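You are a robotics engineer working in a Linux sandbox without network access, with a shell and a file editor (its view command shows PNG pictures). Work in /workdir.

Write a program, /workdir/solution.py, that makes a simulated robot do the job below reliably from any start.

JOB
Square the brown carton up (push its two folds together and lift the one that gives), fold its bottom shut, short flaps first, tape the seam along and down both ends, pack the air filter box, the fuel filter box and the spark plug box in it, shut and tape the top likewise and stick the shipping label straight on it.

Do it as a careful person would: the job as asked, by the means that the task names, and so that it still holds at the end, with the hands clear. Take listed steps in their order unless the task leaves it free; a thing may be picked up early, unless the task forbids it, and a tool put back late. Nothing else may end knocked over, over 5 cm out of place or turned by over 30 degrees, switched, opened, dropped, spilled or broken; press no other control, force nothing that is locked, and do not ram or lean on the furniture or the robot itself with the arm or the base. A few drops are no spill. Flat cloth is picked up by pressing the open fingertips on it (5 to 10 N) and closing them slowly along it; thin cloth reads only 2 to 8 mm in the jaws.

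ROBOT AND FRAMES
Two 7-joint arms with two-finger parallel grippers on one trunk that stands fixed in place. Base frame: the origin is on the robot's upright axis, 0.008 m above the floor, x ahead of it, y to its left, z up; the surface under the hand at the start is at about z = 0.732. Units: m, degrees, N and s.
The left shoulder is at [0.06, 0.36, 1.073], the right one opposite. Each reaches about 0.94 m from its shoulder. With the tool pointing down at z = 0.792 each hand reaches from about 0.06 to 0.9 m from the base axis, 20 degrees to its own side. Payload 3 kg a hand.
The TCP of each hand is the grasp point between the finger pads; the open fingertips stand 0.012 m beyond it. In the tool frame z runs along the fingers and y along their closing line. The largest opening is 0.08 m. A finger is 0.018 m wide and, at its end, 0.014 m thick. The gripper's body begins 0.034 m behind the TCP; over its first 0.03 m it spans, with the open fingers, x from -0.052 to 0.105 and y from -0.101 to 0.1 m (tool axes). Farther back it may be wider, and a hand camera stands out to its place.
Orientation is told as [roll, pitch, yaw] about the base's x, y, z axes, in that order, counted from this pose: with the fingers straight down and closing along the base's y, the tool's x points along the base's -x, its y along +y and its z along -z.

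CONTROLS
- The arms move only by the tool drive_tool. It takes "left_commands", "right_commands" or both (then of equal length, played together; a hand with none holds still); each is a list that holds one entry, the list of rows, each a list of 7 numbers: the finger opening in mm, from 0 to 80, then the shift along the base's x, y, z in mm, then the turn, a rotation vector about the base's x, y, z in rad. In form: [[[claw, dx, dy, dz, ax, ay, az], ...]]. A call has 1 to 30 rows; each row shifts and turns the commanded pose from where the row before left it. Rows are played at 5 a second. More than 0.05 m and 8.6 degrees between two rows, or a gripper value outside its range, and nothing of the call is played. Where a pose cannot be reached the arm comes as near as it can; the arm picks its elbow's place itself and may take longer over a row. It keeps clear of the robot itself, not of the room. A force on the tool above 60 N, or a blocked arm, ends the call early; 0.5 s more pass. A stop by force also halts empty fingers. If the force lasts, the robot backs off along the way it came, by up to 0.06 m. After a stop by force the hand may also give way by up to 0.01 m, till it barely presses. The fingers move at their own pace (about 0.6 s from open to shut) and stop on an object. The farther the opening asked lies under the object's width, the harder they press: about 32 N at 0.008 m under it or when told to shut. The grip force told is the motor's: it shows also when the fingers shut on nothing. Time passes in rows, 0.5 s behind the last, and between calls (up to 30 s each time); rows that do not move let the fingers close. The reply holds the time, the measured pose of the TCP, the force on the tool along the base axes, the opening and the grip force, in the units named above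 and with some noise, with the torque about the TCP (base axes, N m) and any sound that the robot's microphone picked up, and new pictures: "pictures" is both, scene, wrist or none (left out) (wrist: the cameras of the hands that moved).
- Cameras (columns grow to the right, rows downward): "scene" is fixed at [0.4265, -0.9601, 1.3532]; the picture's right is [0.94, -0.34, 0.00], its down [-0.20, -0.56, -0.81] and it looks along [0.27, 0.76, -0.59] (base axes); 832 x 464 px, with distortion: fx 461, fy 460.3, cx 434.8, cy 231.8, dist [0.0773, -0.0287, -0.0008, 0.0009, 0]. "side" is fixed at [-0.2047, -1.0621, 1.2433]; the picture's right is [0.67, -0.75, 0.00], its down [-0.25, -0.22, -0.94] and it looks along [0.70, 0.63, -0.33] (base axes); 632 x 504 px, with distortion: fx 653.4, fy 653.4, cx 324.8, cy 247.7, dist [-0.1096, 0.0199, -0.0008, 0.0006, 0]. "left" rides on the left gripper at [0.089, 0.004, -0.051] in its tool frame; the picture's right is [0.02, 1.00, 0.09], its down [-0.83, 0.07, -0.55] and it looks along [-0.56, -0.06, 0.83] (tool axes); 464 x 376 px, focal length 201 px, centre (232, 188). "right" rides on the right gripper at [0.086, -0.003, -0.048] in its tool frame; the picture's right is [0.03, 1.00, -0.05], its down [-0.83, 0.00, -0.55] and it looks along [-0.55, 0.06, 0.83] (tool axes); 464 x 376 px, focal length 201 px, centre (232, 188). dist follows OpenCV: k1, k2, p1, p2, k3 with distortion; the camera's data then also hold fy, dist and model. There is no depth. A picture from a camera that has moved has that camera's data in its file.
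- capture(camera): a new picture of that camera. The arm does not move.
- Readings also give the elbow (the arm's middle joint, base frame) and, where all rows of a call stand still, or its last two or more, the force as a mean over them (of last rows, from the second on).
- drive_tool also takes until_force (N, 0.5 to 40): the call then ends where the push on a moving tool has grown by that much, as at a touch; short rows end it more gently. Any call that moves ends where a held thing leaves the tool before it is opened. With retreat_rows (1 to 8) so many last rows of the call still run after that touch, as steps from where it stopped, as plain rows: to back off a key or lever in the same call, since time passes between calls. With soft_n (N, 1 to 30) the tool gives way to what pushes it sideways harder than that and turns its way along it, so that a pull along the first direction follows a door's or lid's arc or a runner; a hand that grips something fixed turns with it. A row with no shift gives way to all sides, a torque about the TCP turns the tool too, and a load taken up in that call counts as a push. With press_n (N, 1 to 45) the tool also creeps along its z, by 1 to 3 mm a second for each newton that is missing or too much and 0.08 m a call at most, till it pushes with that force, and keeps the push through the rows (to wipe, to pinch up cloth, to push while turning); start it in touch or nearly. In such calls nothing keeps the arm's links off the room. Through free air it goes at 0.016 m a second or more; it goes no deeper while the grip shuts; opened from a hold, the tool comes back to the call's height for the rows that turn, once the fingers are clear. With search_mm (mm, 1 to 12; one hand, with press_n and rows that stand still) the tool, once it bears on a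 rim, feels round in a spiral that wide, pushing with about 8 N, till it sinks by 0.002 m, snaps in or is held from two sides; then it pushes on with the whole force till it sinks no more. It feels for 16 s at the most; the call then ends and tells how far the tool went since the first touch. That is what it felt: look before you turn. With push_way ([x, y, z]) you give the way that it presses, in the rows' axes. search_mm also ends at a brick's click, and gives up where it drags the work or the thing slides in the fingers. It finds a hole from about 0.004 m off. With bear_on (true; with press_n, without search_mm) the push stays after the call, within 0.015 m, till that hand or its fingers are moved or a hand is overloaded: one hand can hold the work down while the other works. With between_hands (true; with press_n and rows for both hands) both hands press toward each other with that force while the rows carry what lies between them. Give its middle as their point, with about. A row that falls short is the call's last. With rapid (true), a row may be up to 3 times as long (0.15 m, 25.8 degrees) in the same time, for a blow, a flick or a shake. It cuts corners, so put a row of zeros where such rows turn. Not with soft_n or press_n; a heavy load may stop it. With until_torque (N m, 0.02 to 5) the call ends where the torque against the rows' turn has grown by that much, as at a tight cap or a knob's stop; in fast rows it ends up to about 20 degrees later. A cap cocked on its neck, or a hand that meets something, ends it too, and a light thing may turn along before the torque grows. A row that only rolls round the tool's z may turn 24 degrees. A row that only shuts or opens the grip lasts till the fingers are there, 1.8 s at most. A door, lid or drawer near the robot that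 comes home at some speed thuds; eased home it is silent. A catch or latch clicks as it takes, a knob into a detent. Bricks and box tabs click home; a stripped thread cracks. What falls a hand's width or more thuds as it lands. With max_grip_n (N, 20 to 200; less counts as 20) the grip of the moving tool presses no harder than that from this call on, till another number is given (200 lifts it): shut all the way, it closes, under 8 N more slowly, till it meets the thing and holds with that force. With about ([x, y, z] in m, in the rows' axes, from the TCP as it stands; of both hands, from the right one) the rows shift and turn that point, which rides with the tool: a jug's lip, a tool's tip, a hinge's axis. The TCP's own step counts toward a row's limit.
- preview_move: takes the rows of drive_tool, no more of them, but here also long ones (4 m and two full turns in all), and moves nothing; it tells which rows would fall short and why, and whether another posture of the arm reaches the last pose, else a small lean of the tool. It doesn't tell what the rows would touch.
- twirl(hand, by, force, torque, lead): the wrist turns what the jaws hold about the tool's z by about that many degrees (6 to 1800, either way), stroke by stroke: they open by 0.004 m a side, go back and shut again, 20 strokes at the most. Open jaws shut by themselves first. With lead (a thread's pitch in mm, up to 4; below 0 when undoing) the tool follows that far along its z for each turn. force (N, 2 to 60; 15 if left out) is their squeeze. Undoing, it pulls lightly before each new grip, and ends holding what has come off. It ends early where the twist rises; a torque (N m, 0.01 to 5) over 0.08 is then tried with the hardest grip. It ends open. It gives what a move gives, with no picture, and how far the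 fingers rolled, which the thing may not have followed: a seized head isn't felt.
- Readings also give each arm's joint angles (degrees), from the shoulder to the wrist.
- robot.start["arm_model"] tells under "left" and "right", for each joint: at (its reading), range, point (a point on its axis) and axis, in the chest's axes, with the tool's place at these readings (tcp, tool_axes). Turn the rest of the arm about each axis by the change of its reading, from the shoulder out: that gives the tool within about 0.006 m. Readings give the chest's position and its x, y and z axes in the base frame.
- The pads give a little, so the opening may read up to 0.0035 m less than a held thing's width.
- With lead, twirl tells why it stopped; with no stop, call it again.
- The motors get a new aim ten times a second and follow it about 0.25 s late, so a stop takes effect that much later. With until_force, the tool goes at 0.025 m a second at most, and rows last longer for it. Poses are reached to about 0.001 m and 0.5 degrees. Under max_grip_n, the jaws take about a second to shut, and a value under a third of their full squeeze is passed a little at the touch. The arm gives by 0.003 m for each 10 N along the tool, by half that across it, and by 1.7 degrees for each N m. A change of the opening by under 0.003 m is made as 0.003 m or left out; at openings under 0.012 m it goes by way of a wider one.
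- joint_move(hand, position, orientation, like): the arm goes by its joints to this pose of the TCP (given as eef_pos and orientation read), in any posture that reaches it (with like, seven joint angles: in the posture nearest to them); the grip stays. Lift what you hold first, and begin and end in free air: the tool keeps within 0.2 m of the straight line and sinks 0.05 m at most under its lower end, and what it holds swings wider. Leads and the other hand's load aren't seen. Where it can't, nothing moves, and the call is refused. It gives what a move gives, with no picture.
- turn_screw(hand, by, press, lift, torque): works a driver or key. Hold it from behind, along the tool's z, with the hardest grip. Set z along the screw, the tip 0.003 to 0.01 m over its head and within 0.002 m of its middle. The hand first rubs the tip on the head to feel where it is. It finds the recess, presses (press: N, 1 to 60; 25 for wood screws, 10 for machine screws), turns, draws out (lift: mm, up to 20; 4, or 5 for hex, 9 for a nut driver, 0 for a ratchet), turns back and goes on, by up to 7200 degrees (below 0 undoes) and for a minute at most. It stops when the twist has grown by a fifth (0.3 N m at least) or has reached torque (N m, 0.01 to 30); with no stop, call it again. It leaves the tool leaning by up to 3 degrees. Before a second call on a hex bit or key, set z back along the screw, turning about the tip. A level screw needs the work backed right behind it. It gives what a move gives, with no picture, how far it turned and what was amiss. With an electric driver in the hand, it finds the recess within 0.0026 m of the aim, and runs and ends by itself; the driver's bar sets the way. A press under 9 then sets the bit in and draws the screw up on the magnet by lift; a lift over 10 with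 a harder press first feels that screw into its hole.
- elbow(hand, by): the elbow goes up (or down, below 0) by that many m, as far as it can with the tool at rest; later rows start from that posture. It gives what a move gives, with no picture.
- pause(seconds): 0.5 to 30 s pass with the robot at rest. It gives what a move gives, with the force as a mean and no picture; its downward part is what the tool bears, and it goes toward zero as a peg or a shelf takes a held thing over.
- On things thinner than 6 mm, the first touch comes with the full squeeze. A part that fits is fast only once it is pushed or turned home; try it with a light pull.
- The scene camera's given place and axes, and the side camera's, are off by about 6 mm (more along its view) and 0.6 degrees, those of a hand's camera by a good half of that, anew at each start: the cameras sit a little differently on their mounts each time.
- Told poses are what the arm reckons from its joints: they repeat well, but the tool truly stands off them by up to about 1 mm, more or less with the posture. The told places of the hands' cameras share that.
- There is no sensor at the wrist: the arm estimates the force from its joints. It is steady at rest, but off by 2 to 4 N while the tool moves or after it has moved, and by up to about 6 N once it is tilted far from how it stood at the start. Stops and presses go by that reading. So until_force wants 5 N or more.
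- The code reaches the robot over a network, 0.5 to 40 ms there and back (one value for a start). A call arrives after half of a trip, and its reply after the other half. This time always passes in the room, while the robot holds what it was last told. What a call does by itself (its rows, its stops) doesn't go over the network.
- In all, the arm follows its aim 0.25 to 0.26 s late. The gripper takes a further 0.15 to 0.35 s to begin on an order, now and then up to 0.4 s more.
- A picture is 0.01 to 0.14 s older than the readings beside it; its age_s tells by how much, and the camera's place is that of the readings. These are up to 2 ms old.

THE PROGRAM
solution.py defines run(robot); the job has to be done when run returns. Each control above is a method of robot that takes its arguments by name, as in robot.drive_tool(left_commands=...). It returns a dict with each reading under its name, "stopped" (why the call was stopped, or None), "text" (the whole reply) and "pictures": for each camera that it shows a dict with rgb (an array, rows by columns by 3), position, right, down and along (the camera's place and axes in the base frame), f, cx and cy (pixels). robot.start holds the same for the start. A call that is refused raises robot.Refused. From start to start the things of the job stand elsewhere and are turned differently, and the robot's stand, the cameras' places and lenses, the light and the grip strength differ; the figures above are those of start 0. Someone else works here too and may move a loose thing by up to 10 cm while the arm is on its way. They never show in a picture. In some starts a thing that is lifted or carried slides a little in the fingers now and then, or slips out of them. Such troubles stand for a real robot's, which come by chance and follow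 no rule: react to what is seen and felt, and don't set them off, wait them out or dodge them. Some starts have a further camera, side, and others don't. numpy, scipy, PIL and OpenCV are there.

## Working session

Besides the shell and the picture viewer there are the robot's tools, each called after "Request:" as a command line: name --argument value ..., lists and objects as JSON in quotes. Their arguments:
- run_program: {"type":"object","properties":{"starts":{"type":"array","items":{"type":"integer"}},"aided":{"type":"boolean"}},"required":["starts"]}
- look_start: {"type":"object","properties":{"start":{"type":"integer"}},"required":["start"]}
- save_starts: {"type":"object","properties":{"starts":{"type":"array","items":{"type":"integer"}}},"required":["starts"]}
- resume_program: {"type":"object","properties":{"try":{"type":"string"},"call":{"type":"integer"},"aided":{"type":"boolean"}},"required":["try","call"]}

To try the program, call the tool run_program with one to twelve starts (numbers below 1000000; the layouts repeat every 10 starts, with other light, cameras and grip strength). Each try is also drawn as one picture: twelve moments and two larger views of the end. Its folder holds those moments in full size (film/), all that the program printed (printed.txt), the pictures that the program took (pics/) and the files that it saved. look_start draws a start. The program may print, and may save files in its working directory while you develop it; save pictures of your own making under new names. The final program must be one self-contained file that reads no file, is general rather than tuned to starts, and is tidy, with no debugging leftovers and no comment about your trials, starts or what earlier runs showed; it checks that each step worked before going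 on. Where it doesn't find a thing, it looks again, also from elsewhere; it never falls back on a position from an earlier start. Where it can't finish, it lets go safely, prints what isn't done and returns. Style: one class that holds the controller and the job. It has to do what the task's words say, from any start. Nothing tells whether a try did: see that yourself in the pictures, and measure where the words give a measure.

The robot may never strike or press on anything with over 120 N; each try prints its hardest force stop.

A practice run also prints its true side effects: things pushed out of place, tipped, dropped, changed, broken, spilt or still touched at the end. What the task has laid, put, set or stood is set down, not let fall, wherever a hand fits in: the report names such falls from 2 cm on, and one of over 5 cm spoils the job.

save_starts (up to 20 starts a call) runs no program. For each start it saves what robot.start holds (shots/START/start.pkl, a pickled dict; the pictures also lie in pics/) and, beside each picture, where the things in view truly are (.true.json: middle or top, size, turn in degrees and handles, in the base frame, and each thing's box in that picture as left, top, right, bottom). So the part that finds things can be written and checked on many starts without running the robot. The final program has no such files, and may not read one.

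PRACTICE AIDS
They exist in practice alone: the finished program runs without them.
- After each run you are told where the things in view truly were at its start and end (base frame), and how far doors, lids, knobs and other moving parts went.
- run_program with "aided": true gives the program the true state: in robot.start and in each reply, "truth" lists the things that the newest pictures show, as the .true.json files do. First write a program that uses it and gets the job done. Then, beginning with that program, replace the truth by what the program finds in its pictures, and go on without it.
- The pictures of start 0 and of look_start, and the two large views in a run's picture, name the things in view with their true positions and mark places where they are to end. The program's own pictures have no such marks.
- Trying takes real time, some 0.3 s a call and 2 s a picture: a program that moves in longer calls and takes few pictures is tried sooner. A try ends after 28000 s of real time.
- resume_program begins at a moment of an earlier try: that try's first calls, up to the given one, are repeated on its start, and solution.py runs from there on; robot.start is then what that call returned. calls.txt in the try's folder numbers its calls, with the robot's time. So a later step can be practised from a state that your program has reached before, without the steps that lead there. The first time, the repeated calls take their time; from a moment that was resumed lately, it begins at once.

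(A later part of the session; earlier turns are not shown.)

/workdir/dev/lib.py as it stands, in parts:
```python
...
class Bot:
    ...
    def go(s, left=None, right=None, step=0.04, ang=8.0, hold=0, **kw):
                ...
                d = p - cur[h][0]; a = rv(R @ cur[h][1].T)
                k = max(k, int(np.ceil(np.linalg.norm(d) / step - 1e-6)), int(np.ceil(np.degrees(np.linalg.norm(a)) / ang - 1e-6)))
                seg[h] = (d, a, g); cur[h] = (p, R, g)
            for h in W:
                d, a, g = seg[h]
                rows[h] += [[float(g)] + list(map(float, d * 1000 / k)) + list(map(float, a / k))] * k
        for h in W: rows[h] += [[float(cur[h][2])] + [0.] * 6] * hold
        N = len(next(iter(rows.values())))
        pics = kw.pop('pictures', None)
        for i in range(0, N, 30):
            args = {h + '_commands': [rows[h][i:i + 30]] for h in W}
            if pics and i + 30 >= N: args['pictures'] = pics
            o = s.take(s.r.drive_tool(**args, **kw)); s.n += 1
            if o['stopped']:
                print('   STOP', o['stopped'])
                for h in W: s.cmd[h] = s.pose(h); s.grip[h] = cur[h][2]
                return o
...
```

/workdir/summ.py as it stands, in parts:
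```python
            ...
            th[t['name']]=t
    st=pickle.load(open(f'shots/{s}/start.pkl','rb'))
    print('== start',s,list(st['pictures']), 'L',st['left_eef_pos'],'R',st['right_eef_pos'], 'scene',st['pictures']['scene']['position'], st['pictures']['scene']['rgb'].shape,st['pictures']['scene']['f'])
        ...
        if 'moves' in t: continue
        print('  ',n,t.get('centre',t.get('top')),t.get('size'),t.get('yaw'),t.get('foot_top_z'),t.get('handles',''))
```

Request:
run_program --starts '[0,1,2,3,4,5,6,7,8,9]' --aided true

```text
start 0: the program ran to its end; ended at 2 s after 3 calls; force stops 0; side effects: none; picture: runs/003_start0/film.png
truly, at the start (base frame, m): brown carton middle [0.66, -0.335, 0.734], turned -97.0 degrees; air filter box middle [0.63, -0.12, 0.751], turned -107.0 degrees; brown carton inside top [0.615, -0.33, 0.81], turned -97.0 degrees; fuel filter box middle [0.738, -0.162, 0.751], turned 170.0 degrees; spark plug box middle [0.693, 0.0, 0.745], turned 77.0 degrees; shipping label middle [0.796, -0.023, 0.807], turned -119.0 degrees; label feeder middle [0.819, -0.035, 0.769], turned -119.0 degrees; brown carton back bottom flap middle [0.553, -0.473, 0.743], turned to 0.0 degrees (shut 90.0, open 0.0); brown carton right bottom flap middle [0.552, -0.508, 0.736], turned to -0.0 degrees (shut 90.0, open 0.0); brown carton front bottom flap middle [0.571, -0.324, 0.734], turned to 0.0 degrees (shut 90.0, open 0.0); brown carton left bottom flap middle [0.58, -0.29, 0.74], turned to 0.0 degrees (shut 90.0, open 0.0); brown carton back wall middle [0.641, -0.484, 0.743], turned to 178.0 degrees (shut 90.0, open 0.0); brown carton right wall middle [0.636, -0.519, 0.736], turned to 2.0 degrees (shut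 90.0, open 0.0); brown carton left wall middle [0.664, -0.301, 0.74], turned to 2.0 degrees (shut 90.0, open 0.0); brown carton back top flap middle [0.729, -0.495, 0.743], turned to 0.0 degrees (shut 90.0, open 0.0); brown carton right top flap middle [0.72, -0.53, 0.736], turned to -0.0 degrees (shut 90.0, open 0.0)
truly, at the end (base frame, m): brown carton middle [0.66, -0.335, 0.734], turned -97.0 degrees; air filter box middle [0.63, -0.12, 0.751], turned -107.0 degrees; brown carton inside top [0.615, -0.33, 0.81], turned -97.0 degrees; fuel filter box middle [0.738, -0.162, 0.751], turned 170.0 degrees; spark plug box middle [0.693, 0.0, 0.745], turned 77.0 degrees; shipping label middle [0.796, -0.023, 0.807], turned -119.0 degrees; red tape gun middle [0.743, -0.833, 0.761], turned 58.0 degrees; brown carton right wall middle [0.636, -0.519, 0.736], turned to 2.0 degrees (shut 90.0, open 0.0); label feeder middle [0.819, -0.035, 0.769], turned -119.0 degrees; brown carton right bottom flap middle [0.552, -0.508, 0.736], turned to -0.0 degrees (shut 90.0, open 0.0); brown carton back wall middle [0.641, -0.484, 0.743], turned to 178.0 degrees (shut 90.0, open 0.0); brown carton right top flap middle [0.72, -0.53, 0.736], turned to -0.0 degrees (shut 90.0, open 0.0); brown carton back bottom flap middle [0.553, -0.473, 0.743], turned to 0.0 degrees (shut 90.0, open 0.0); brown carton back top flap middle [0.729, -0.495, 0.743], turned to 0.0 degrees (shut 90.0, open 0.0)
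truly, parts that move: brown carton back bottom flap turns from 90 (shut) to 0 (open) degrees: 0 at the start, 0 to 0 on the way, 0 at the end; brown carton right bottom flap turns from 90 (shut) to 0 (open) degrees: -0 at the start, -0 to -0 on the way, -0 at the end; brown carton front bottom flap turns from 90 (shut) to 0 (open) degrees: 0 at the start, 0 to 0 on the way, 0 at the end; brown carton left bottom flap turns from 90 (shut) to 0 (open) degrees: 0 at the start, 0 to 0 on the way, 0 at the end; brown carton back wall turns from 90 (shut) to 0 (open) degrees: 178 at the start, 178 to 178 on the way, 178 at the end; brown carton right wall turns from 90 (shut) to 0 (open) degrees: 2 at the start, 2 to 2 on the way, 2 at the end; brown carton left wall turns from 90 (shut) to 0 (open) degrees: 2 at the start, 2 to 2 on the way, 2 at the end; brown carton back top flap turns from 90 (shut) to 0 (open) degrees: 0 at the start, 0 to 0 on the way, 0 at the end

start 1: the program ran to its end; ended at 3 s after 3 calls; force stops 0; side effects: none; picture: runs/003_start1/film.png
truly, at the start (base frame, m): brown carton middle [0.755, -0.373, 0.745], turned -107.0 degrees; air filter box middle [0.618, -0.2, 0.762], turned 130.0 degrees; brown carton inside top [0.712, -0.359, 0.822], turned -107.0 degrees; fuel filter box middle [0.798, -0.079, 0.762], turned -23.0 degrees; spark plug box middle [0.736, -0.163, 0.757], turned -96.0 degrees; shipping label middle [0.918, -0.122, 0.819], turned -97.0 degrees; brown carton back bottom flap middle [0.626, -0.489, 0.754], turned to 0.0 degrees (shut 90.0, open 0.0); brown carton right bottom flap middle [0.619, -0.524, 0.748], turned to -0.0 degrees (shut 90.0, open 0.0); brown carton front bottom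 flap middle [0.67, -0.346, 0.745], turned to 0.0 degrees (shut 90.0, open 0.0); brown carton left bottom flap middle [0.684, -0.314, 0.752], turned to 0.0 degrees (shut 90.0, open 0.0); brown carton back wall middle [0.71, -0.516, 0.754], turned to 178.0 degrees (shut 90.0, open 0.0); brown carton right wall middle [0.7, -0.55, 0.748], turned to 2.0 degrees (shut 90.0, open 0.0); label feeder middle [0.944, -0.126, 0.781], turned -97.0 degrees; brown carton left wall middle [0.766, -0.339, 0.752], turned to 2.0 degrees (shut 90.0, open 0.0)
truly, at the end (base frame, m): brown carton middle [0.755, -0.373, 0.745], turned -107.0 degrees; air filter box middle [0.618, -0.2, 0.762], turned 130.0 degrees; brown carton inside top [0.712, -0.359, 0.822], turned -107.0 degrees; fuel filter box middle [0.798, -0.079, 0.762], turned -23.0 degrees; spark plug box middle [0.736, -0.163, 0.757], turned -96.0 degrees; shipping label middle [0.918, -0.122, 0.819], turned -97.0 degrees; red tape gun middle [0.675, -0.723, 0.773], turned 14.0 degrees; brown carton right bottom flap middle [0.619, -0.524, 0.748], turned to -0.0 degrees (shut 90.0, open 0.0); brown carton right wall middle [0.7, -0.55, 0.748], turned to 2.0 degrees (shut 90.0, open 0.0); brown carton back bottom flap middle [0.626, -0.489, 0.754], turned to 0.0 degrees (shut 90.0, open 0.0); brown carton back wall middle [0.71, -0.516, 0.754], turned to 178.0 degrees (shut 90.0, open 0.0); brown carton right top flap middle [0.781, -0.575, 0.748], turned to -0.0 degrees (shut 90.0, open 0.0); brown carton back top flap middle [0.795, -0.542, 0.754], turned to 0.0 degrees (shut 90.0, open 0.0)
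truly, parts that move: brown carton back bottom flap turns from 90 (shut) to 0 (open) degrees: 0 at the start, 0 to 0 on the way, 0 at the end; brown carton right bottom flap turns from 90 (shut) to 0 (open) degrees: -0 at the start, -0 to -0 on the way, -0 at the end; brown carton front bottom flap turns from 90 (shut) to 0 (open) degrees: 0 at the start, 0 to 0 on the way, 0 at the end; brown carton left bottom flap turns from 90 (shut) to 0 (open) degrees: 0 at the start, 0 to 0 on the way, 0 at the end; brown carton back wall turns from 90 (shut) to 0 (open) degrees: 178 at the start, 178 to 178 on the way, 178 at the end; brown carton right wall turns from 90 (shut) to 0 (open) degrees: 2 at the start, 2 to 2 on the way, 2 at the end; brown carton left wall turns from 90 (shut) to 0 (open) degrees: 2 at the start, 2 to 2 on the way, 2 at the end; brown carton right top flap turns from 90 (shut) to 0 (open) degrees: -0 at the start, -0 to -0 on the way, -0 at the end

start 2: the program ran to its end; ended at 2 s after 3 calls; force stops 0; side effects: none; picture: runs/003_start2/film.png
truly, at the start (base frame, m): brown carton middle [0.738, -0.039, 0.744], turned -107.0 degrees; air filter box middle [0.62, 0.221, 0.761], turned 145.0 degrees; brown carton inside top [0.695, -0.026, 0.821], turned -107.0 degrees; fuel filter box middle [0.765, 0.164, 0.761], turned 137.0 degrees; spark plug box middle [0.752, 0.316, 0.756], turned 100.0 degrees; shipping label middle [0.933, 0.18, 0.817], turned -78.0 degrees; brown carton back bottom flap middle [0.609, -0.156, 0.753], turned to 0.0 degrees (shut 90.0, open 0.0); brown carton back wall middle [0.694, -0.182, 0.753], turned to 178.0 degrees (shut 90.0, open 0.0); brown carton right bottom flap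 middle [0.603, -0.191, 0.747], turned to -0.0 degrees (shut 90.0, open 0.0); brown carton right wall middle [0.684, -0.216, 0.747], turned to 2.0 degrees (shut 90.0, open 0.0); brown carton back top flap middle [0.779, -0.208, 0.753], turned to 0.0 degrees (shut 90.0, open 0.0); brown carton right top flap middle [0.765, -0.24, 0.747], turned to -0.0 degrees (shut 90.0, open 0.0); brown carton front bottom flap middle [0.653, -0.013, 0.744], turned to 0.0 degrees (shut 90.0, open 0.0); brown carton left bottom flap middle [0.667, 0.02, 0.751], turned to 0.0 degrees (shut 90.0, open 0.0); brown carton left wall middle [0.748, -0.005, 0.751], turned to 2.0 degrees (shut 90.0, open 0.0); brown carton front top flap middle [0.823, -0.064, 0.744], turned to 0.0 degrees (shut 90.0, open 0.0)
truly, at the end (base frame, m): brown carton middle [0.738, -0.039, 0.744], turned -107.0 degrees; air filter box middle [0.62, 0.221, 0.761], turned 145.0 degrees; brown carton inside top [0.695, -0.026, 0.821], turned -107.0 degrees; fuel filter box middle [0.765, 0.164, 0.761], turned 137.0 degrees; spark plug box middle [0.752, 0.316, 0.756], turned 100.0 degrees; shipping label middle [0.933, 0.18, 0.817], turned -78.0 degrees; brown carton right wall middle [0.684, -0.216, 0.747], turned to 2.0 degrees (shut 90.0, open 0.0); brown carton right bottom flap middle [0.603, -0.191, 0.747], turned to -0.0 degrees (shut 90.0, open 0.0); brown carton back wall middle [0.694, -0.182, 0.753], turned to 178.0 degrees (shut 90.0, open 0.0); brown carton back bottom flap middle [0.609, -0.156, 0.753], turned to 0.0 degrees (shut 90.0, open 0.0); brown carton right top flap middle [0.765, -0.24, 0.747], turned to -0.0 degrees (shut 90.0, open 0.0); brown carton back top flap middle [0.779, -0.208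, 0.753], turned to 0.0 degrees (shut 90.0, open 0.0)
truly, parts that move: brown carton back bottom flap turns from 90 (shut) to 0 (open) degrees: 0 at the start, 0 to 0 on the way, 0 at the end; brown carton back wall turns from 90 (shut) to 0 (open) degrees: 178 at the start, 178 to 178 on the way, 178 at the end; brown carton right bottom flap turns from 90 (shut) to 0 (open) degrees: -0 at the start, -0 to -0 on the way, -0 at the end; brown carton right wall turns from 90 (shut) to 0 (open) degrees: 2 at the start, 2 to 2 on the way, 2 at the end; brown carton back top flap turns from 90 (shut) to 0 (open) degrees: 0 at the start, 0 to 0 on the way, 0 at the end; brown carton right top flap turns from 90 (shut) to 0 (open) degrees: -0 at the start, -0 to -0 on the way, -0 at the end; brown carton front bottom flap turns from 90 (shut) to 0 (open) degrees: 0 at the start, 0 to 0 on the way, 0 at the end; brown carton left bottom flap turns from 90 (shut) to 0 (open) degrees: 0 at the start, 0 to 0 on the way, 0 at the end

start 3: the program ran to its end; ended at 2 s after 3 calls; force stops 0; side effects: none; picture: runs/003_start3/film.png
truly, at the start (base frame, m): brown carton middle [0.74, 0.001, 0.749], turned -104.0 degrees; air filter box middle [0.659, 0.205, 0.767], turned -112.0 degrees; brown carton inside top [0.696, 0.012, 0.825], turned -104.0 degrees; fuel filter box middle [0.793, 0.19, 0.767], turned 109.0 degrees; spark plug box middle [0.747, 0.299, 0.761], turned 175.0 degrees; shipping label middle [0.91, 0.198, 0.822], turned -93.0 degrees; brown carton back bottom flap middle [0.618, -0.124, 0.758], turned to 0.0 degrees (shut 90.0, open 0.0); brown carton right bottom flap middle [0.613, -0.159, 0.751], turned to -0.0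 degrees (shut 90.0, open 0.0); brown carton front bottom flap middle [0.653, 0.022, 0.749], turned to 0.0 degrees (shut 90.0, open 0.0); brown carton left bottom flap middle [0.665, 0.055, 0.755], turned to 0.0 degrees (shut 90.0, open 0.0); brown carton back wall middle [0.704, -0.145, 0.758], turned to 178.0 degrees (shut 90.0, open 0.0); brown carton right wall middle [0.696, -0.179, 0.751], turned to 2.0 degrees (shut 90.0, open 0.0); brown carton left wall middle [0.748, 0.035, 0.755], turned to 2.0 degrees (shut 90.0, open 0.0); brown carton back top flap middle [0.79, -0.166, 0.758], turned to 0.0 degrees (shut 90.0, open 0.0); brown carton right top flap middle [0.778, -0.199, 0.751], turned to -0.0 degrees (shut 90.0, open 0.0); label feeder middle [0.936, 0.196, 0.784], turned -93.0 degrees
truly, at the end (base frame, m): brown carton middle [0.74, 0.001, 0.749], turned -104.0 degrees; air filter box middle [0.659, 0.205, 0.767], turned -112.0 degrees; brown carton inside top [0.696, 0.012, 0.825], turned -104.0 degrees; fuel filter box middle [0.793, 0.19, 0.767], turned 109.0 degrees; spark plug box middle [0.747, 0.299, 0.761], turned 175.0 degrees; shipping label middle [0.91, 0.198, 0.822], turned -93.0 degrees; brown carton right bottom flap middle [0.613, -0.159, 0.751], turned to -0.0 degrees (shut 90.0, open 0.0); brown carton right wall middle [0.696, -0.179, 0.751], turned to 2.0 degrees (shut 90.0, open 0.0); brown carton back bottom flap middle [0.618, -0.124, 0.758], turned to 0.0 degrees (shut 90.0, open 0.0); brown carton back wall middle [0.704, -0.145, 0.758], turned to 178.0 degrees (shut 90.0, open 0.0); brown carton right top flap middle [0.778, -0.199, 0.751], turned to -0.0 degrees (shut 90.0, open 0.0); red tape gun middle [0.785, -0.507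, 0.776], turned 9.0 degrees; brown carton back top flap middle [0.79, -0.166, 0.758], turned to 0.0 degrees (shut 90.0, open 0.0)
truly, parts that move: brown carton back bottom flap turns from 90 (shut) to 0 (open) degrees: 0 at the start, 0 to 0 on the way, 0 at the end; brown carton right bottom flap turns from 90 (shut) to 0 (open) degrees: -0 at the start, -0 to -0 on the way, -0 at the end; brown carton front bottom flap turns from 90 (shut) to 0 (open) degrees: 0 at the start, 0 to 0 on the way, 0 at the end; brown carton left bottom flap turns from 90 (shut) to 0 (open) degrees: 0 at the start, 0 to 0 on the way, 0 at the end; brown carton back wall turns from 90 (shut) to 0 (open) degrees: 178 at the start, 178 to 178 on the way, 178 at the end; brown carton right wall turns from 90 (shut) to 0 (open) degrees: 2 at the start, 2 to 2 on the way, 2 at the end; brown carton left wall turns from 90 (shut) to 0 (open) degrees: 2 at the start, 2 to 2 on the way, 2 at the end; brown carton back top flap turns from 90 (shut) to 0 (open) degrees: 0 at the start, 0 to 0 on the way, 0 at the end

start 4: the program ran to its end; ended at 2 s after 3 calls; force stops 0; side effects: none; picture: runs/003_start4/film.png
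truly, at the start (base frame, m): brown carton middle [0.715, -0.127, 0.746], turned -93.0 degrees; air filter box middle [0.621, 0.074, 0.764], turned 13.0 degrees; brown carton inside top [0.671, -0.124, 0.823], turned -93.0 degrees; fuel filter box middle [0.771, 0.091, 0.764], turned -116.0 degrees; spark plug box middle [0.752, 0.312, 0.758], turned -92.0 degrees; shipping label middle [0.873, 0.174, 0.82], turned -87.0 degrees; brown carton back bottom flap middle [0.619, -0.272, 0.755], turned to 0.0 degrees (shut 90.0, open 0.0); brown carton front bottom flap middle [0.627, -0.122, 0.746], turned to 0.0 degrees (shut 90.0, open 0.0); brown carton left bottom flap middle [0.633, -0.087, 0.753], turned to 0.0 degrees (shut 90.0, open 0.0); brown carton right bottom flap middle [0.621, -0.307, 0.749], turned to -0.0 degrees (shut 90.0, open 0.0); brown carton back wall middle [0.707, -0.276, 0.755], turned to 178.0 degrees (shut 90.0, open 0.0); brown carton left wall middle [0.717, -0.092, 0.753], turned to 2.0 degrees (shut 90.0, open 0.0); brown carton right wall middle [0.705, -0.312, 0.749], turned to 2.0 degrees (shut 90.0, open 0.0); brown carton back top flap middle [0.796, -0.281, 0.755], turned to 0.0 degrees (shut 90.0, open 0.0); label feeder middle [0.899, 0.175, 0.782], turned -87.0 degrees; brown carton front top flap middle [0.804, -0.132, 0.746], turned to 0.0 degrees (shut 90.0, open 0.0)
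truly, at the end (base frame, m): brown carton middle [0.715, -0.127, 0.746], turned -93.0 degrees; air filter box middle [0.621, 0.074, 0.764], turned 13.0 degrees; brown carton inside top [0.671, -0.124, 0.823], turned -93.0 degrees; fuel filter box middle [0.771, 0.091, 0.764], turned -116.0 degrees; spark plug box middle [0.752, 0.312, 0.758], turned -92.0 degrees; shipping label middle [0.873, 0.174, 0.82], turned -87.0 degrees; brown carton right bottom flap middle [0.621, -0.307, 0.749], turned to -0.0 degrees (shut 90.0, open 0.0); brown carton back bottom flap middle [0.619, -0.272, 0.755], turned to 0.0 degrees (shut 90.0, open 0.0); brown carton right wall middle [0.705, -0.312, 0.749], turned to 2.0 degrees (shut 90.0, open 0.0); brown carton back wall middle [0.707, -0.276, 0.755], turned to 178.0 degrees (shut 90.0, open 0.0); red tape gun middle [0.821, -0.548, 0.774], turned -14.0 degrees; brown carton right top flap middle [0.79, -0.316, 0.749], turned to -0.0 degrees (shut 90.0, open 0.0); brown carton back top flap middle [0.796, -0.281, 0.755], turned to 0.0 degrees (shut 90.0, open 0.0); label feeder middle [0.899, 0.175, 0.782], turned -87.0 degrees
truly, parts that move: brown carton back bottom flap turns from 90 (shut) to 0 (open) degrees: 0 at the start, 0 to 0 on the way, 0 at the end; brown carton front bottom flap turns from 90 (shut) to 0 (open) degrees: 0 at the start, 0 to 0 on the way, 0 at the end; brown carton left bottom flap turns from 90 (shut) to 0 (open) degrees: 0 at the start, 0 to 0 on the way, 0 at the end; brown carton right bottom flap turns from 90 (shut) to 0 (open) degrees: -0 at the start, -0 to -0 on the way, -0 at the end; brown carton back wall turns from 90 (shut) to 0 (open) degrees: 178 at the start, 178 to 178 on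 the way, 178 at the end; brown carton left wall turns from 90 (shut) to 0 (open) degrees: 2 at the start, 2 to 2 on the way, 2 at the end; brown carton right wall turns from 90 (shut) to 0 (open) degrees: 2 at the start, 2 to 2 on the way, 2 at the end; brown carton back top flap turns from 90 (shut) to 0 (open) degrees: 0 at the start, 0 to 0 on the way, 0 at the end

start 5: the program ran to its end; ended at 3 s after 3 calls; force stops 0; side effects: none; picture: runs/003_start5/film.png
truly, at the start (base frame, m): brown carton middle [0.7, -0.16, 0.742], turned -59.0 degrees; air filter box middle [0.595, 0.088, 0.761], turned 113.0 degrees; brown carton inside top [0.662, -0.183, 0.818], turned -59.0 degrees; fuel filter box middle [0.834, 0.032, 0.761], turned 166.0 degrees; spark plug box middle [0.685, 0.201, 0.755], turned -113.0 degrees; shipping label middle [0.905, 0.225, 0.815], turned -95.0 degrees; brown carton left bottom flap middle [0.609, -0.174, 0.748], turned to 0.0 degrees (shut 90.0, open 0.0); brown carton front bottom flap middle [0.624, -0.206, 0.742], turned to 0.0 degrees (shut 90.0, open 0.0); brown carton left wall middle [0.682, -0.13, 0.748], turned to 2.0 degrees (shut 90.0, open 0.0); brown carton back bottom flap middle [0.701, -0.335, 0.751], turned to 0.0 degrees (shut 90.0, open 0.0); brown carton left top flap middle [0.755, -0.087, 0.748], turned to 0.0 degrees (shut 90.0, open 0.0); brown carton back wall middle [0.777, -0.289, 0.751], turned to 178.0 degrees (shut 90.0, open 0.0); brown carton right bottom flap middle [0.723, -0.363, 0.744], turned to -0.0 degrees (shut 90.0, open 0.0); brown carton front top flap middle [0.776, -0.115, 0.742], turned to 0.0 degrees (shut 90.0, open 0.0); brown carton right wall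 middle [0.796, -0.319, 0.744], turned to 2.0 degrees (shut 90.0, open 0.0); brown carton back top flap middle [0.854, -0.243, 0.751], turned to 0.0 degrees (shut 90.0, open 0.0)
truly, at the end (base frame, m): brown carton middle [0.7, -0.16, 0.742], turned -59.0 degrees; air filter box middle [0.595, 0.088, 0.761], turned 113.0 degrees; brown carton inside top [0.662, -0.183, 0.818], turned -59.0 degrees; fuel filter box middle [0.834, 0.032, 0.761], turned 166.0 degrees; spark plug box middle [0.685, 0.201, 0.755], turned -113.0 degrees; shipping label middle [0.905, 0.225, 0.815], turned -95.0 degrees; brown carton right bottom flap middle [0.723, -0.363, 0.744], turned to -0.0 degrees (shut 90.0, open 0.0); brown carton back bottom flap middle [0.701, -0.335, 0.751], turned to 0.0 degrees (shut 90.0, open 0.0)
truly, parts that move: brown carton left bottom flap turns from 90 (shut) to 0 (open) degrees: 0 at the start, 0 to 0 on the way, 0 at the end; brown carton front bottom flap turns from 90 (shut) to 0 (open) degrees: 0 at the start, 0 to 0 on the way, 0 at the end; brown carton left wall turns from 90 (shut) to 0 (open) degrees: 2 at the start, 2 to 2 on the way, 2 at the end; brown carton back bottom flap turns from 90 (shut) to 0 (open) degrees: 0 at the start, 0 to 0 on the way, 0 at the end; brown carton left top flap turns from 90 (shut) to 0 (open) degrees: 0 at the start, 0 to 0 on the way, 0 at the end; brown carton back wall turns from 90 (shut) to 0 (open) degrees: 178 at the start, 178 to 178 on the way, 178 at the end; brown carton right bottom flap turns from 90 (shut) to 0 (open) degrees: -0 at the start, -0 to -0 on the way, -0 at the end; brown carton front top flap turns from 90 (shut) to 0 (open) degrees: 0 at the start, 0 to 0 on the way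, 0 at the end

start 6: the program ran to its end; ended at 3 s after 3 calls; force stops 0; side effects: none; picture: runs/003_start6/film.png
truly, at the start (base frame, m): brown carton middle [0.703, -0.138, 0.747], turned -86.0 degrees; air filter box middle [0.68, 0.252, 0.765], turned 167.0 degrees; brown carton inside top [0.658, -0.141, 0.824], turned -86.0 degrees; fuel filter box middle [0.796, 0.106, 0.765], turned 158.0 degrees; spark plug box middle [0.667, 0.14, 0.759], turned 64.0 degrees; shipping label middle [0.857, 0.215, 0.821], turned -112.0 degrees; brown carton back bottom flap middle [0.625, -0.294, 0.756], turned to 0.0 degrees (shut 90.0, open 0.0); brown carton front bottom flap middle [0.614, -0.144, 0.747], turned to 0.0 degrees (shut 90.0, open 0.0); brown carton right bottom flap middle [0.632, -0.328, 0.75], turned to -0.0 degrees (shut 90.0, open 0.0); brown carton left bottom flap middle [0.616, -0.109, 0.754], turned to 0.0 degrees (shut 90.0, open 0.0); brown carton back wall middle [0.714, -0.287, 0.756], turned to 178.0 degrees (shut 90.0, open 0.0); brown carton right wall middle [0.716, -0.322, 0.75], turned to 2.0 degrees (shut 90.0, open 0.0); brown carton left wall middle [0.7, -0.103, 0.754], turned to 2.0 degrees (shut 90.0, open 0.0); brown carton back top flap middle [0.802, -0.281, 0.756], turned to 0.0 degrees (shut 90.0, open 0.0); brown carton front top flap middle [0.791, -0.131, 0.747], turned to 0.0 degrees (shut 90.0, open 0.0); brown carton right top flap middle [0.801, -0.316, 0.75], turned to -0.0 degrees (shut 90.0, open 0.0)
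truly, at the end (base frame, m): brown carton middle [0.703, -0.138, 0.747], turned -86.0 degrees; air filter box middle [0.68, 0.252, 0.765], turned 167.0 degrees; brown carton inside top [0.658, -0.141, 0.824], turned -86.0 degrees; fuel filter box middle [0.796, 0.106, 0.765], turned 158.0 degrees; spark plug box middle [0.667, 0.14, 0.759], turned 64.0 degrees; shipping label middle [0.857, 0.215, 0.821], turned -112.0 degrees; red tape gun middle [0.748, -0.623, 0.775], turned 24.0 degrees; brown carton right bottom flap middle [0.632, -0.328, 0.75], turned to -0.0 degrees (shut 90.0, open 0.0); brown carton back bottom flap middle [0.625, -0.294, 0.756], turned to 0.0 degrees (shut 90.0, open 0.0); brown carton right wall middle [0.716, -0.322, 0.75], turned to 2.0 degrees (shut 90.0, open 0.0); brown carton back wall middle [0.714, -0.287, 0.756], turned to 178.0 degrees (shut 90.0, open 0.0); label feeder middle [0.881, 0.205, 0.783], turned -112.0 degrees; brown carton right top flap middle [0.801, -0.316, 0.75], turned to -0.0 degrees (shut 90.0, open 0.0)
truly, parts that move: brown carton back bottom flap turns from 90 (shut) to 0 (open) degrees: 0 at the start, 0 to 0 on the way, 0 at the end; brown carton front bottom flap turns from 90 (shut) to 0 (open) degrees: 0 at the start, 0 to 0 on the way, 0 at the end; brown carton right bottom flap turns from 90 (shut) to 0 (open) degrees: -0 at the start, -0 to -0 on the way, -0 at the end; brown carton left bottom flap turns from 90 (shut) to 0 (open) degrees: 0 at the start, 0 to 0 on the way, 0 at the end; brown carton back wall turns from 90 (shut) to 0 (open) degrees: 178 at the start, 178 to 178 on the way, 178 at the end; brown carton right wall turns from 90 (shut) to 0 (open) degrees: 2 at the start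, 2 to 2 on the way, 2 at the end; brown carton left wall turns from 90 (shut) to 0 (open) degrees: 2 at the start, 2 to 2 on the way, 2 at the end; brown carton back top flap turns from 90 (shut) to 0 (open) degrees: 0 at the start, 0 to 0 on the way, 0 at the end

start 7: the program ran to its end; ended at 2 s after 3 calls; force stops 0; side effects: none; picture: runs/003_start7/film.png
truly, at the start (base frame, m): brown carton middle [0.726, -0.034, 0.739], turned -82.0 degrees; air filter box middle [0.591, 0.195, 0.759], turned 64.0 degrees; brown carton inside top [0.682, -0.04, 0.816], turned -82.0 degrees; fuel filter box middle [0.64, 0.332, 0.759], turned 108.0 degrees; spark plug box middle [0.894, 0.14, 0.752], turned 132.0 degrees; shipping label middle [0.85, 0.282, 0.812], turned -80.0 degrees; brown carton left bottom flap middle [0.637, -0.011, 0.746], turned to 0.0 degrees (shut 90.0, open 0.0); brown carton front bottom flap middle [0.638, -0.047, 0.739], turned to 0.0 degrees (shut 90.0, open 0.0); brown carton back bottom flap middle [0.659, -0.195, 0.748], turned to 0.0 degrees (shut 90.0, open 0.0); brown carton right bottom flap middle [0.668, -0.229, 0.742], turned to -0.0 degrees (shut 90.0, open 0.0); brown carton left wall middle [0.721, 0.001, 0.746], turned to 2.0 degrees (shut 90.0, open 0.0); brown carton back wall middle [0.747, -0.182, 0.748], turned to 178.0 degrees (shut 90.0, open 0.0); brown carton right wall middle [0.752, -0.217, 0.742], turned to 2.0 degrees (shut 90.0, open 0.0); brown carton left top flap middle [0.805, 0.013, 0.746], turned to 0.0 degrees (shut 90.0, open 0.0)
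truly, at the end (base frame, m): brown carton middle [0.726, -0.034, 0.739], turned -82.0 degrees; air filter box middle [0.591, 0.195, 0.759], turned 64.0 degrees; brown carton inside top [0.682, -0.04, 0.816], turned -82.0 degrees; fuel filter box middle [0.64, 0.332, 0.759], turned 108.0 degrees; spark plug box middle [0.894, 0.14, 0.752], turned 132.0 degrees; shipping label middle [0.85, 0.282, 0.812], turned -80.0 degrees; brown carton right bottom flap middle [0.668, -0.229, 0.742], turned to -0.0 degrees (shut 90.0, open 0.0); brown carton back bottom flap middle [0.659, -0.195, 0.748], turned to 0.0 degrees (shut 90.0, open 0.0); brown carton right wall middle [0.752, -0.217, 0.742], turned to 2.0 degrees (shut 90.0, open 0.0); label feeder middle [0.875, 0.287, 0.775], turned -80.0 degrees; brown carton back wall middle [0.747, -0.182, 0.748], turned to 178.0 degrees (shut 90.0, open 0.0)
truly, parts that move: brown carton left bottom flap turns from 90 (shut) to 0 (open) degrees: 0 at the start, 0 to 0 on the way, 0 at the end; brown carton front bottom flap turns from 90 (shut) to 0 (open) degrees: 0 at the start, 0 to 0 on the way, 0 at the end; brown carton back bottom flap turns from 90 (shut) to 0 (open) degrees: 0 at the start, 0 to 0 on the way, 0 at the end; brown carton right bottom flap turns from 90 (shut) to 0 (open) degrees: -0 at the start, -0 to -0 on the way, -0 at the end; brown carton left wall turns from 90 (shut) to 0 (open) degrees: 2 at the start, 2 to 2 on the way, 2 at the end; brown carton back wall turns from 90 (shut) to 0 (open) degrees: 178 at the start, 178 to 178 on the way, 178 at the end; brown carton right wall turns from 90 (shut) to 0 (open) degrees: 2 at the start, 2 to 2 on the way, 2 at the end; brown carton left top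 flap turns from 90 (shut) to 0 (open) degrees: 0 at the start, 0 to 0 on the way, 0 at the end

start 8: the program ran to its end; ended at 2 s after 3 calls; force stops 0; side effects: none; picture: runs/003_start8/film.png
truly, at the start (base frame, m): brown carton middle [0.662, -0.298, 0.745], turned -68.0 degrees; air filter box middle [0.61, 0.009, 0.763], turned 96.0 degrees; brown carton inside top [0.62, -0.314, 0.822], turned -68.0 degrees; fuel filter box middle [0.884, -0.201, 0.763], turned -73.0 degrees; spark plug box middle [0.716, -0.054, 0.757], turned -37.0 degrees; shipping label middle [0.905, -0.04, 0.819], turned -90.0 degrees; brown carton left bottom flap middle [0.57, -0.297, 0.752], turned to 0.0 degrees (shut 90.0, open 0.0); brown carton front bottom flap middle [0.579, -0.331, 0.745], turned to 0.0 degrees (shut 90.0, open 0.0); brown carton back bottom flap middle [0.634, -0.47, 0.754], turned to 0.0 degrees (shut 90.0, open 0.0); brown carton left wall middle [0.649, -0.265, 0.752], turned to 2.0 degrees (shut 90.0, open 0.0); brown carton right bottom flap middle [0.65, -0.501, 0.748], turned to -0.0 degrees (shut 90.0, open 0.0); brown carton back wall middle [0.717, -0.438, 0.754], turned to 178.0 degrees (shut 90.0, open 0.0); brown carton left top flap middle [0.728, -0.234, 0.752], turned to 0.0 degrees (shut 90.0, open 0.0); brown carton front top flap middle [0.744, -0.266, 0.745], turned to 0.0 degrees (shut 90.0, open 0.0); brown carton back top flap middle [0.799, -0.405, 0.754], turned to 0.0 degrees (shut 90.0, open 0.0); red tape gun middle [0.668, -0.672, 0.772], turned 47.0 degrees
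truly, at the end (base frame, m): brown carton middle [0.662, -0.298, 0.745], turned -68.0 degrees; air filter box middle [0.61, 0.009, 0.763], turned 96.0 degrees; brown carton inside top [0.62, -0.314, 0.822], turned -68.0 degrees; fuel filter box middle [0.884, -0.201, 0.763], turned -73.0 degrees; spark plug box middle [0.716, -0.054, 0.757], turned -37.0 degrees; shipping label middle [0.905, -0.04, 0.819], turned -90.0 degrees; red tape gun middle [0.668, -0.672, 0.772], turned 47.0 degrees; brown carton right bottom flap middle [0.65, -0.501, 0.748], turned to -0.0 degrees (shut 90.0, open 0.0); brown carton back bottom flap middle [0.634, -0.47, 0.754], turned to 0.0 degrees (shut 90.0, open 0.0); brown carton back wall middle [0.717, -0.438, 0.754], turned to 178.0 degrees (shut 90.0, open 0.0)
truly, parts that move: brown carton left bottom flap turns from 90 (shut) to 0 (open) degrees: 0 at the start, 0 to 0 on the way, 0 at the end; brown carton front bottom flap turns from 90 (shut) to 0 (open) degrees: 0 at the start, 0 to 0 on the way, 0 at the end; brown carton back bottom flap turns from 90 (shut) to 0 (open) degrees: 0 at the start, 0 to 0 on the way, 0 at the end; brown carton left wall turns from 90 (shut) to 0 (open) degrees: 2 at the start, 2 to 2 on the way, 2 at the end; brown carton right bottom flap turns from 90 (shut) to 0 (open) degrees: -0 at the start, -0 to -0 on the way, -0 at the end; brown carton back wall turns from 90 (shut) to 0 (open) degrees: 178 at the start, 178 to 178 on the way, 178 at the end; brown carton left top flap turns from 90 (shut) to 0 (open) degrees: 0 at the start, 0 to 0 on the way, 0 at the end; brown carton front top flap turns from 90 (shut) to 0 (open) degrees: 0 at the start, 0 to 0 on the way, 0 at the end

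start 9: the program ran to its end; ended at 3 s after 3 calls; force stops 0; side effects: none; picture: runs/003_start9/film.png
truly, at the start (base frame, m): brown carton middle [0.72, -0.077, 0.74], turned -84.0 degrees; air filter box middle [0.787, 0.089, 0.76], turned 13.0 degrees; brown carton inside top [0.676, -0.082, 0.817], turned -84.0 degrees; fuel filter box middle [0.902, 0.119, 0.76], turned -57.0 degrees; spark plug box middle [0.595, 0.175, 0.753], turned 97.0 degrees; shipping label middle [0.841, 0.239, 0.813], turned -88.0 degrees; brown carton back bottom flap middle [0.647, -0.235, 0.749], turned to 0.0 degrees (shut 90.0, open 0.0); brown carton front bottom flap middle [0.632, -0.086, 0.74], turned to 0.0 degrees (shut 90.0, open 0.0); brown carton left bottom flap middle [0.632, -0.051, 0.746], turned to 0.0 degrees (shut 90.0, open 0.0); brown carton right bottom flap middle [0.655, -0.27, 0.743], turned to -0.0 degrees (shut 90.0, open 0.0); brown carton back wall middle [0.736, -0.226, 0.749], turned to 178.0 degrees (shut 90.0, open 0.0); brown carton left wall middle [0.717, -0.042, 0.746], turned to 2.0 degrees (shut 90.0, open 0.0); brown carton right wall middle [0.739, -0.262, 0.743], turned to 2.0 degrees (shut 90.0, open 0.0); brown carton back top flap middle [0.824, -0.217, 0.749], turned to 0.0 degrees (shut 90.0, open 0.0); brown carton front top flap middle [0.809, -0.068, 0.74], turned to 0.0 degrees (shut 90.0, open 0.0); brown carton left top flap middle [0.801, -0.034, 0.746], turned to 0.0 degrees (shut 90.0, open 0.0)
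truly, at the end (base frame, m): brown carton middle [0.72, -0.077, 0.74], turned -84.0 degrees; air filter box middle [0.787, 0.089, 0.76], turned 13.0 degrees; brown carton inside top [0.676, -0.082, 0.817], turned -84.0 degrees; fuel filter box middle [0.902, 0.119, 0.76], turned -57.0 degrees; spark plug box middle [0.595, 0.175, 0.753], turned 97.0 degrees; shipping label middle [0.841, 0.239, 0.813], turned -88.0 degrees; red tape gun middle [0.786, -0.463, 0.767], turned 22.0 degrees; brown carton right bottom flap middle [0.655, -0.27, 0.743], turned to -0.0 degrees (shut 90.0, open 0.0); brown carton back bottom flap middle [0.647, -0.235, 0.749], turned to 0.0 degrees (shut 90.0, open 0.0); brown carton right wall middle [0.739, -0.262, 0.743], turned to 2.0 degrees (shut 90.0, open 0.0); label feeder middle [0.867, 0.24, 0.776], turned -88.0 degrees; brown carton back wall middle [0.736, -0.226, 0.749], turned to 178.0 degrees (shut 90.0, open 0.0)
truly, parts that move: brown carton back bottom flap turns from 90 (shut) to 0 (open) degrees: 0 at the start, 0 to 0 on the way, 0 at the end; brown carton front bottom flap turns from 90 (shut) to 0 (open) degrees: 0 at the start, 0 to 0 on the way, 0 at the end; brown carton left bottom flap turns from 90 (shut) to 0 (open) degrees: 0 at the start, 0 to 0 on the way, 0 at the end; brown carton right bottom flap turns from 90 (shut) to 0 (open) degrees: -0 at the start, -0 to -0 on the way, -0 at the end; brown carton back wall turns from 90 (shut) to 0 (open) degrees: 178 at the start, 178 to 178 on the way, 178 at the end; brown carton left wall turns from 90 (shut) to 0 (open) degrees: 2 at the start, 2 to 2 on the way, 2 at the end; brown carton right wall turns from 90 (shut) to 0 (open) degrees: 2 at the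 start, 2 to 2 on the way, 2 at the end; brown carton back top flap turns from 90 (shut) to 0 (open) degrees: 0 at the start, 0 to 0 on the way, 0 at the end
```

```bash
cd /workdir; cat > dev/vis.py <<'E'
import numpy as np, cv2, pickle, json
def project(pic, P):
    d = np.asarray(P, float) - pic['position']
    z = d @ pic['along']; zz = np.where(z > 1e-3, z, 1e-3)
    x = d @ pic['right'] / zz; y = d @ pic['down'] / zz
    if pic.get('dist') is not None:
        k1, k2, p1, p2, k3 = pic['dist']; r2 = np.minimum(x * x + y * y, 2.0)
        k = 1 + r2 * (k1 + r2 * (k2 + r2 * k3))
        x, y = x * k + 2 * p1 * x * y + p2 * (r2 + 2 * x * x), y * k + p1 * (r2 + 2 * y * y) + 2 * p2 * x * y
    u = pic['f'] * x + pic['cx']; v = pic.get('fy', pic['f']) * y + pic['cy']
    return np.stack([np.where(z > 1e-3, u, -1e4), np.where(z > 1e-3, v, -1e4)], -1)
def ray(pic, uv):
    uv = np.asarray(uv, float)
    x = (uv[..., 0] - pic['cx']) / pic['f']; y = (uv[..., 1] - pic['cy']) / pic.get('fy', pic['f'])
    if pic.get('dist') is not None:
        q = cv2.undistortPoints(np.stack([x, y], -1).reshape(-1, 1, 2), np.eye(3), np.asarray(pic['dist'], float)).reshape(uv.shape)
        x, y = q[..., 0], q[..., 1]
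    return x[..., None] * pic['right'] + y[..., None] * pic['down'] + pic['along']
def onplane(pic, uv, z):
    d = ray(pic, uv); return pic['position'] + d * ((z - pic['position'][2]) / d[..., 2])[..., None]
def ortho(pic, o, du, dv, nu, nv):
    U, V = np.meshgrid(np.arange(nu), np.arange(nv))
    P = np.asarray(o, float) + U[..., None] * np.asarray(du, float) + V[..., None] * np.asarray(dv, float)
    m = project(pic, P).astype(np.float32) - 0.5
    return cv2.remap(pic['rgb'], m[..., 0], m[..., 1], cv2.INTER_CUBIC)
def load(f):
    if f.endswith('.pkl'): return pickle.load(open(f, 'rb'))
    p = {k: (np.array(v) if isinstance(v, list) else v) for k, v in json.load(open(f[:-4] + '.json')).items()}
    p['rgb'] = cv2.imread(f)[..., ::-1].copy(); return p
def save(name, im): cv2.imwrite(f'/workdir/pics/{name}.png', np.ascontiguousarray(im[..., ::-1]))
E
python3 - <<'E'
import sys; sys.path.insert(0,'dev')
from vis import *
rows=[]
for s in range(10):
    t=json.load(open(f'runs/003_start{s}/truth.json')); z=t['brown carton']['foot_top_z'][0]
    r=load(f'runs/003_start{s}/r.pkl'); l=load(f'runs/003_start{s}/l.pkl'); st=load(f'shots/{s}/start.pkl')['pictures']
    k=0.002
    ims=[ortho(p,[1.2,0.6,z],[0,-k,0],[-k,0,0],850,380) for p in (l,st['scene'],r)]
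    y=t['brown carton inside']['top'][1]
    c1=int((0.6-(y+0.16))/k); c2=int((0.6-(y-0.30))/k)
    o=np.hstack([ims[0][:,:c1],ims[1][:,c1:c2],ims[2][:,c2:]]).copy()
    for x in np.arange(0.5,1.2,0.1):
        cv2.putText(o,'%.1f'%x,(0,int((1.2-x)/k)),0,0.4,(255,255,0))
        for yy in np.arange(-1,0.6,0.1): cv2.circle(o,(int((0.6-yy)/k),int((1.2-x)/k)),1,(255,255,0),-1)
    for yy in np.arange(-1,0.6,0.2): cv2.putText(o,'%.1f'%yy,(int((0.6-yy)/k)-12,375),0,0.4,(255,255,0))
    cv2.putText(o,str(s),(30,25),0,0.9,(255,0,0),2)
    rows.append(o)
save('a',np.vstack([np.hstack(rows[i:i+2]) for i in range(0,10,2)]))
E
```

```text
(no output)
```

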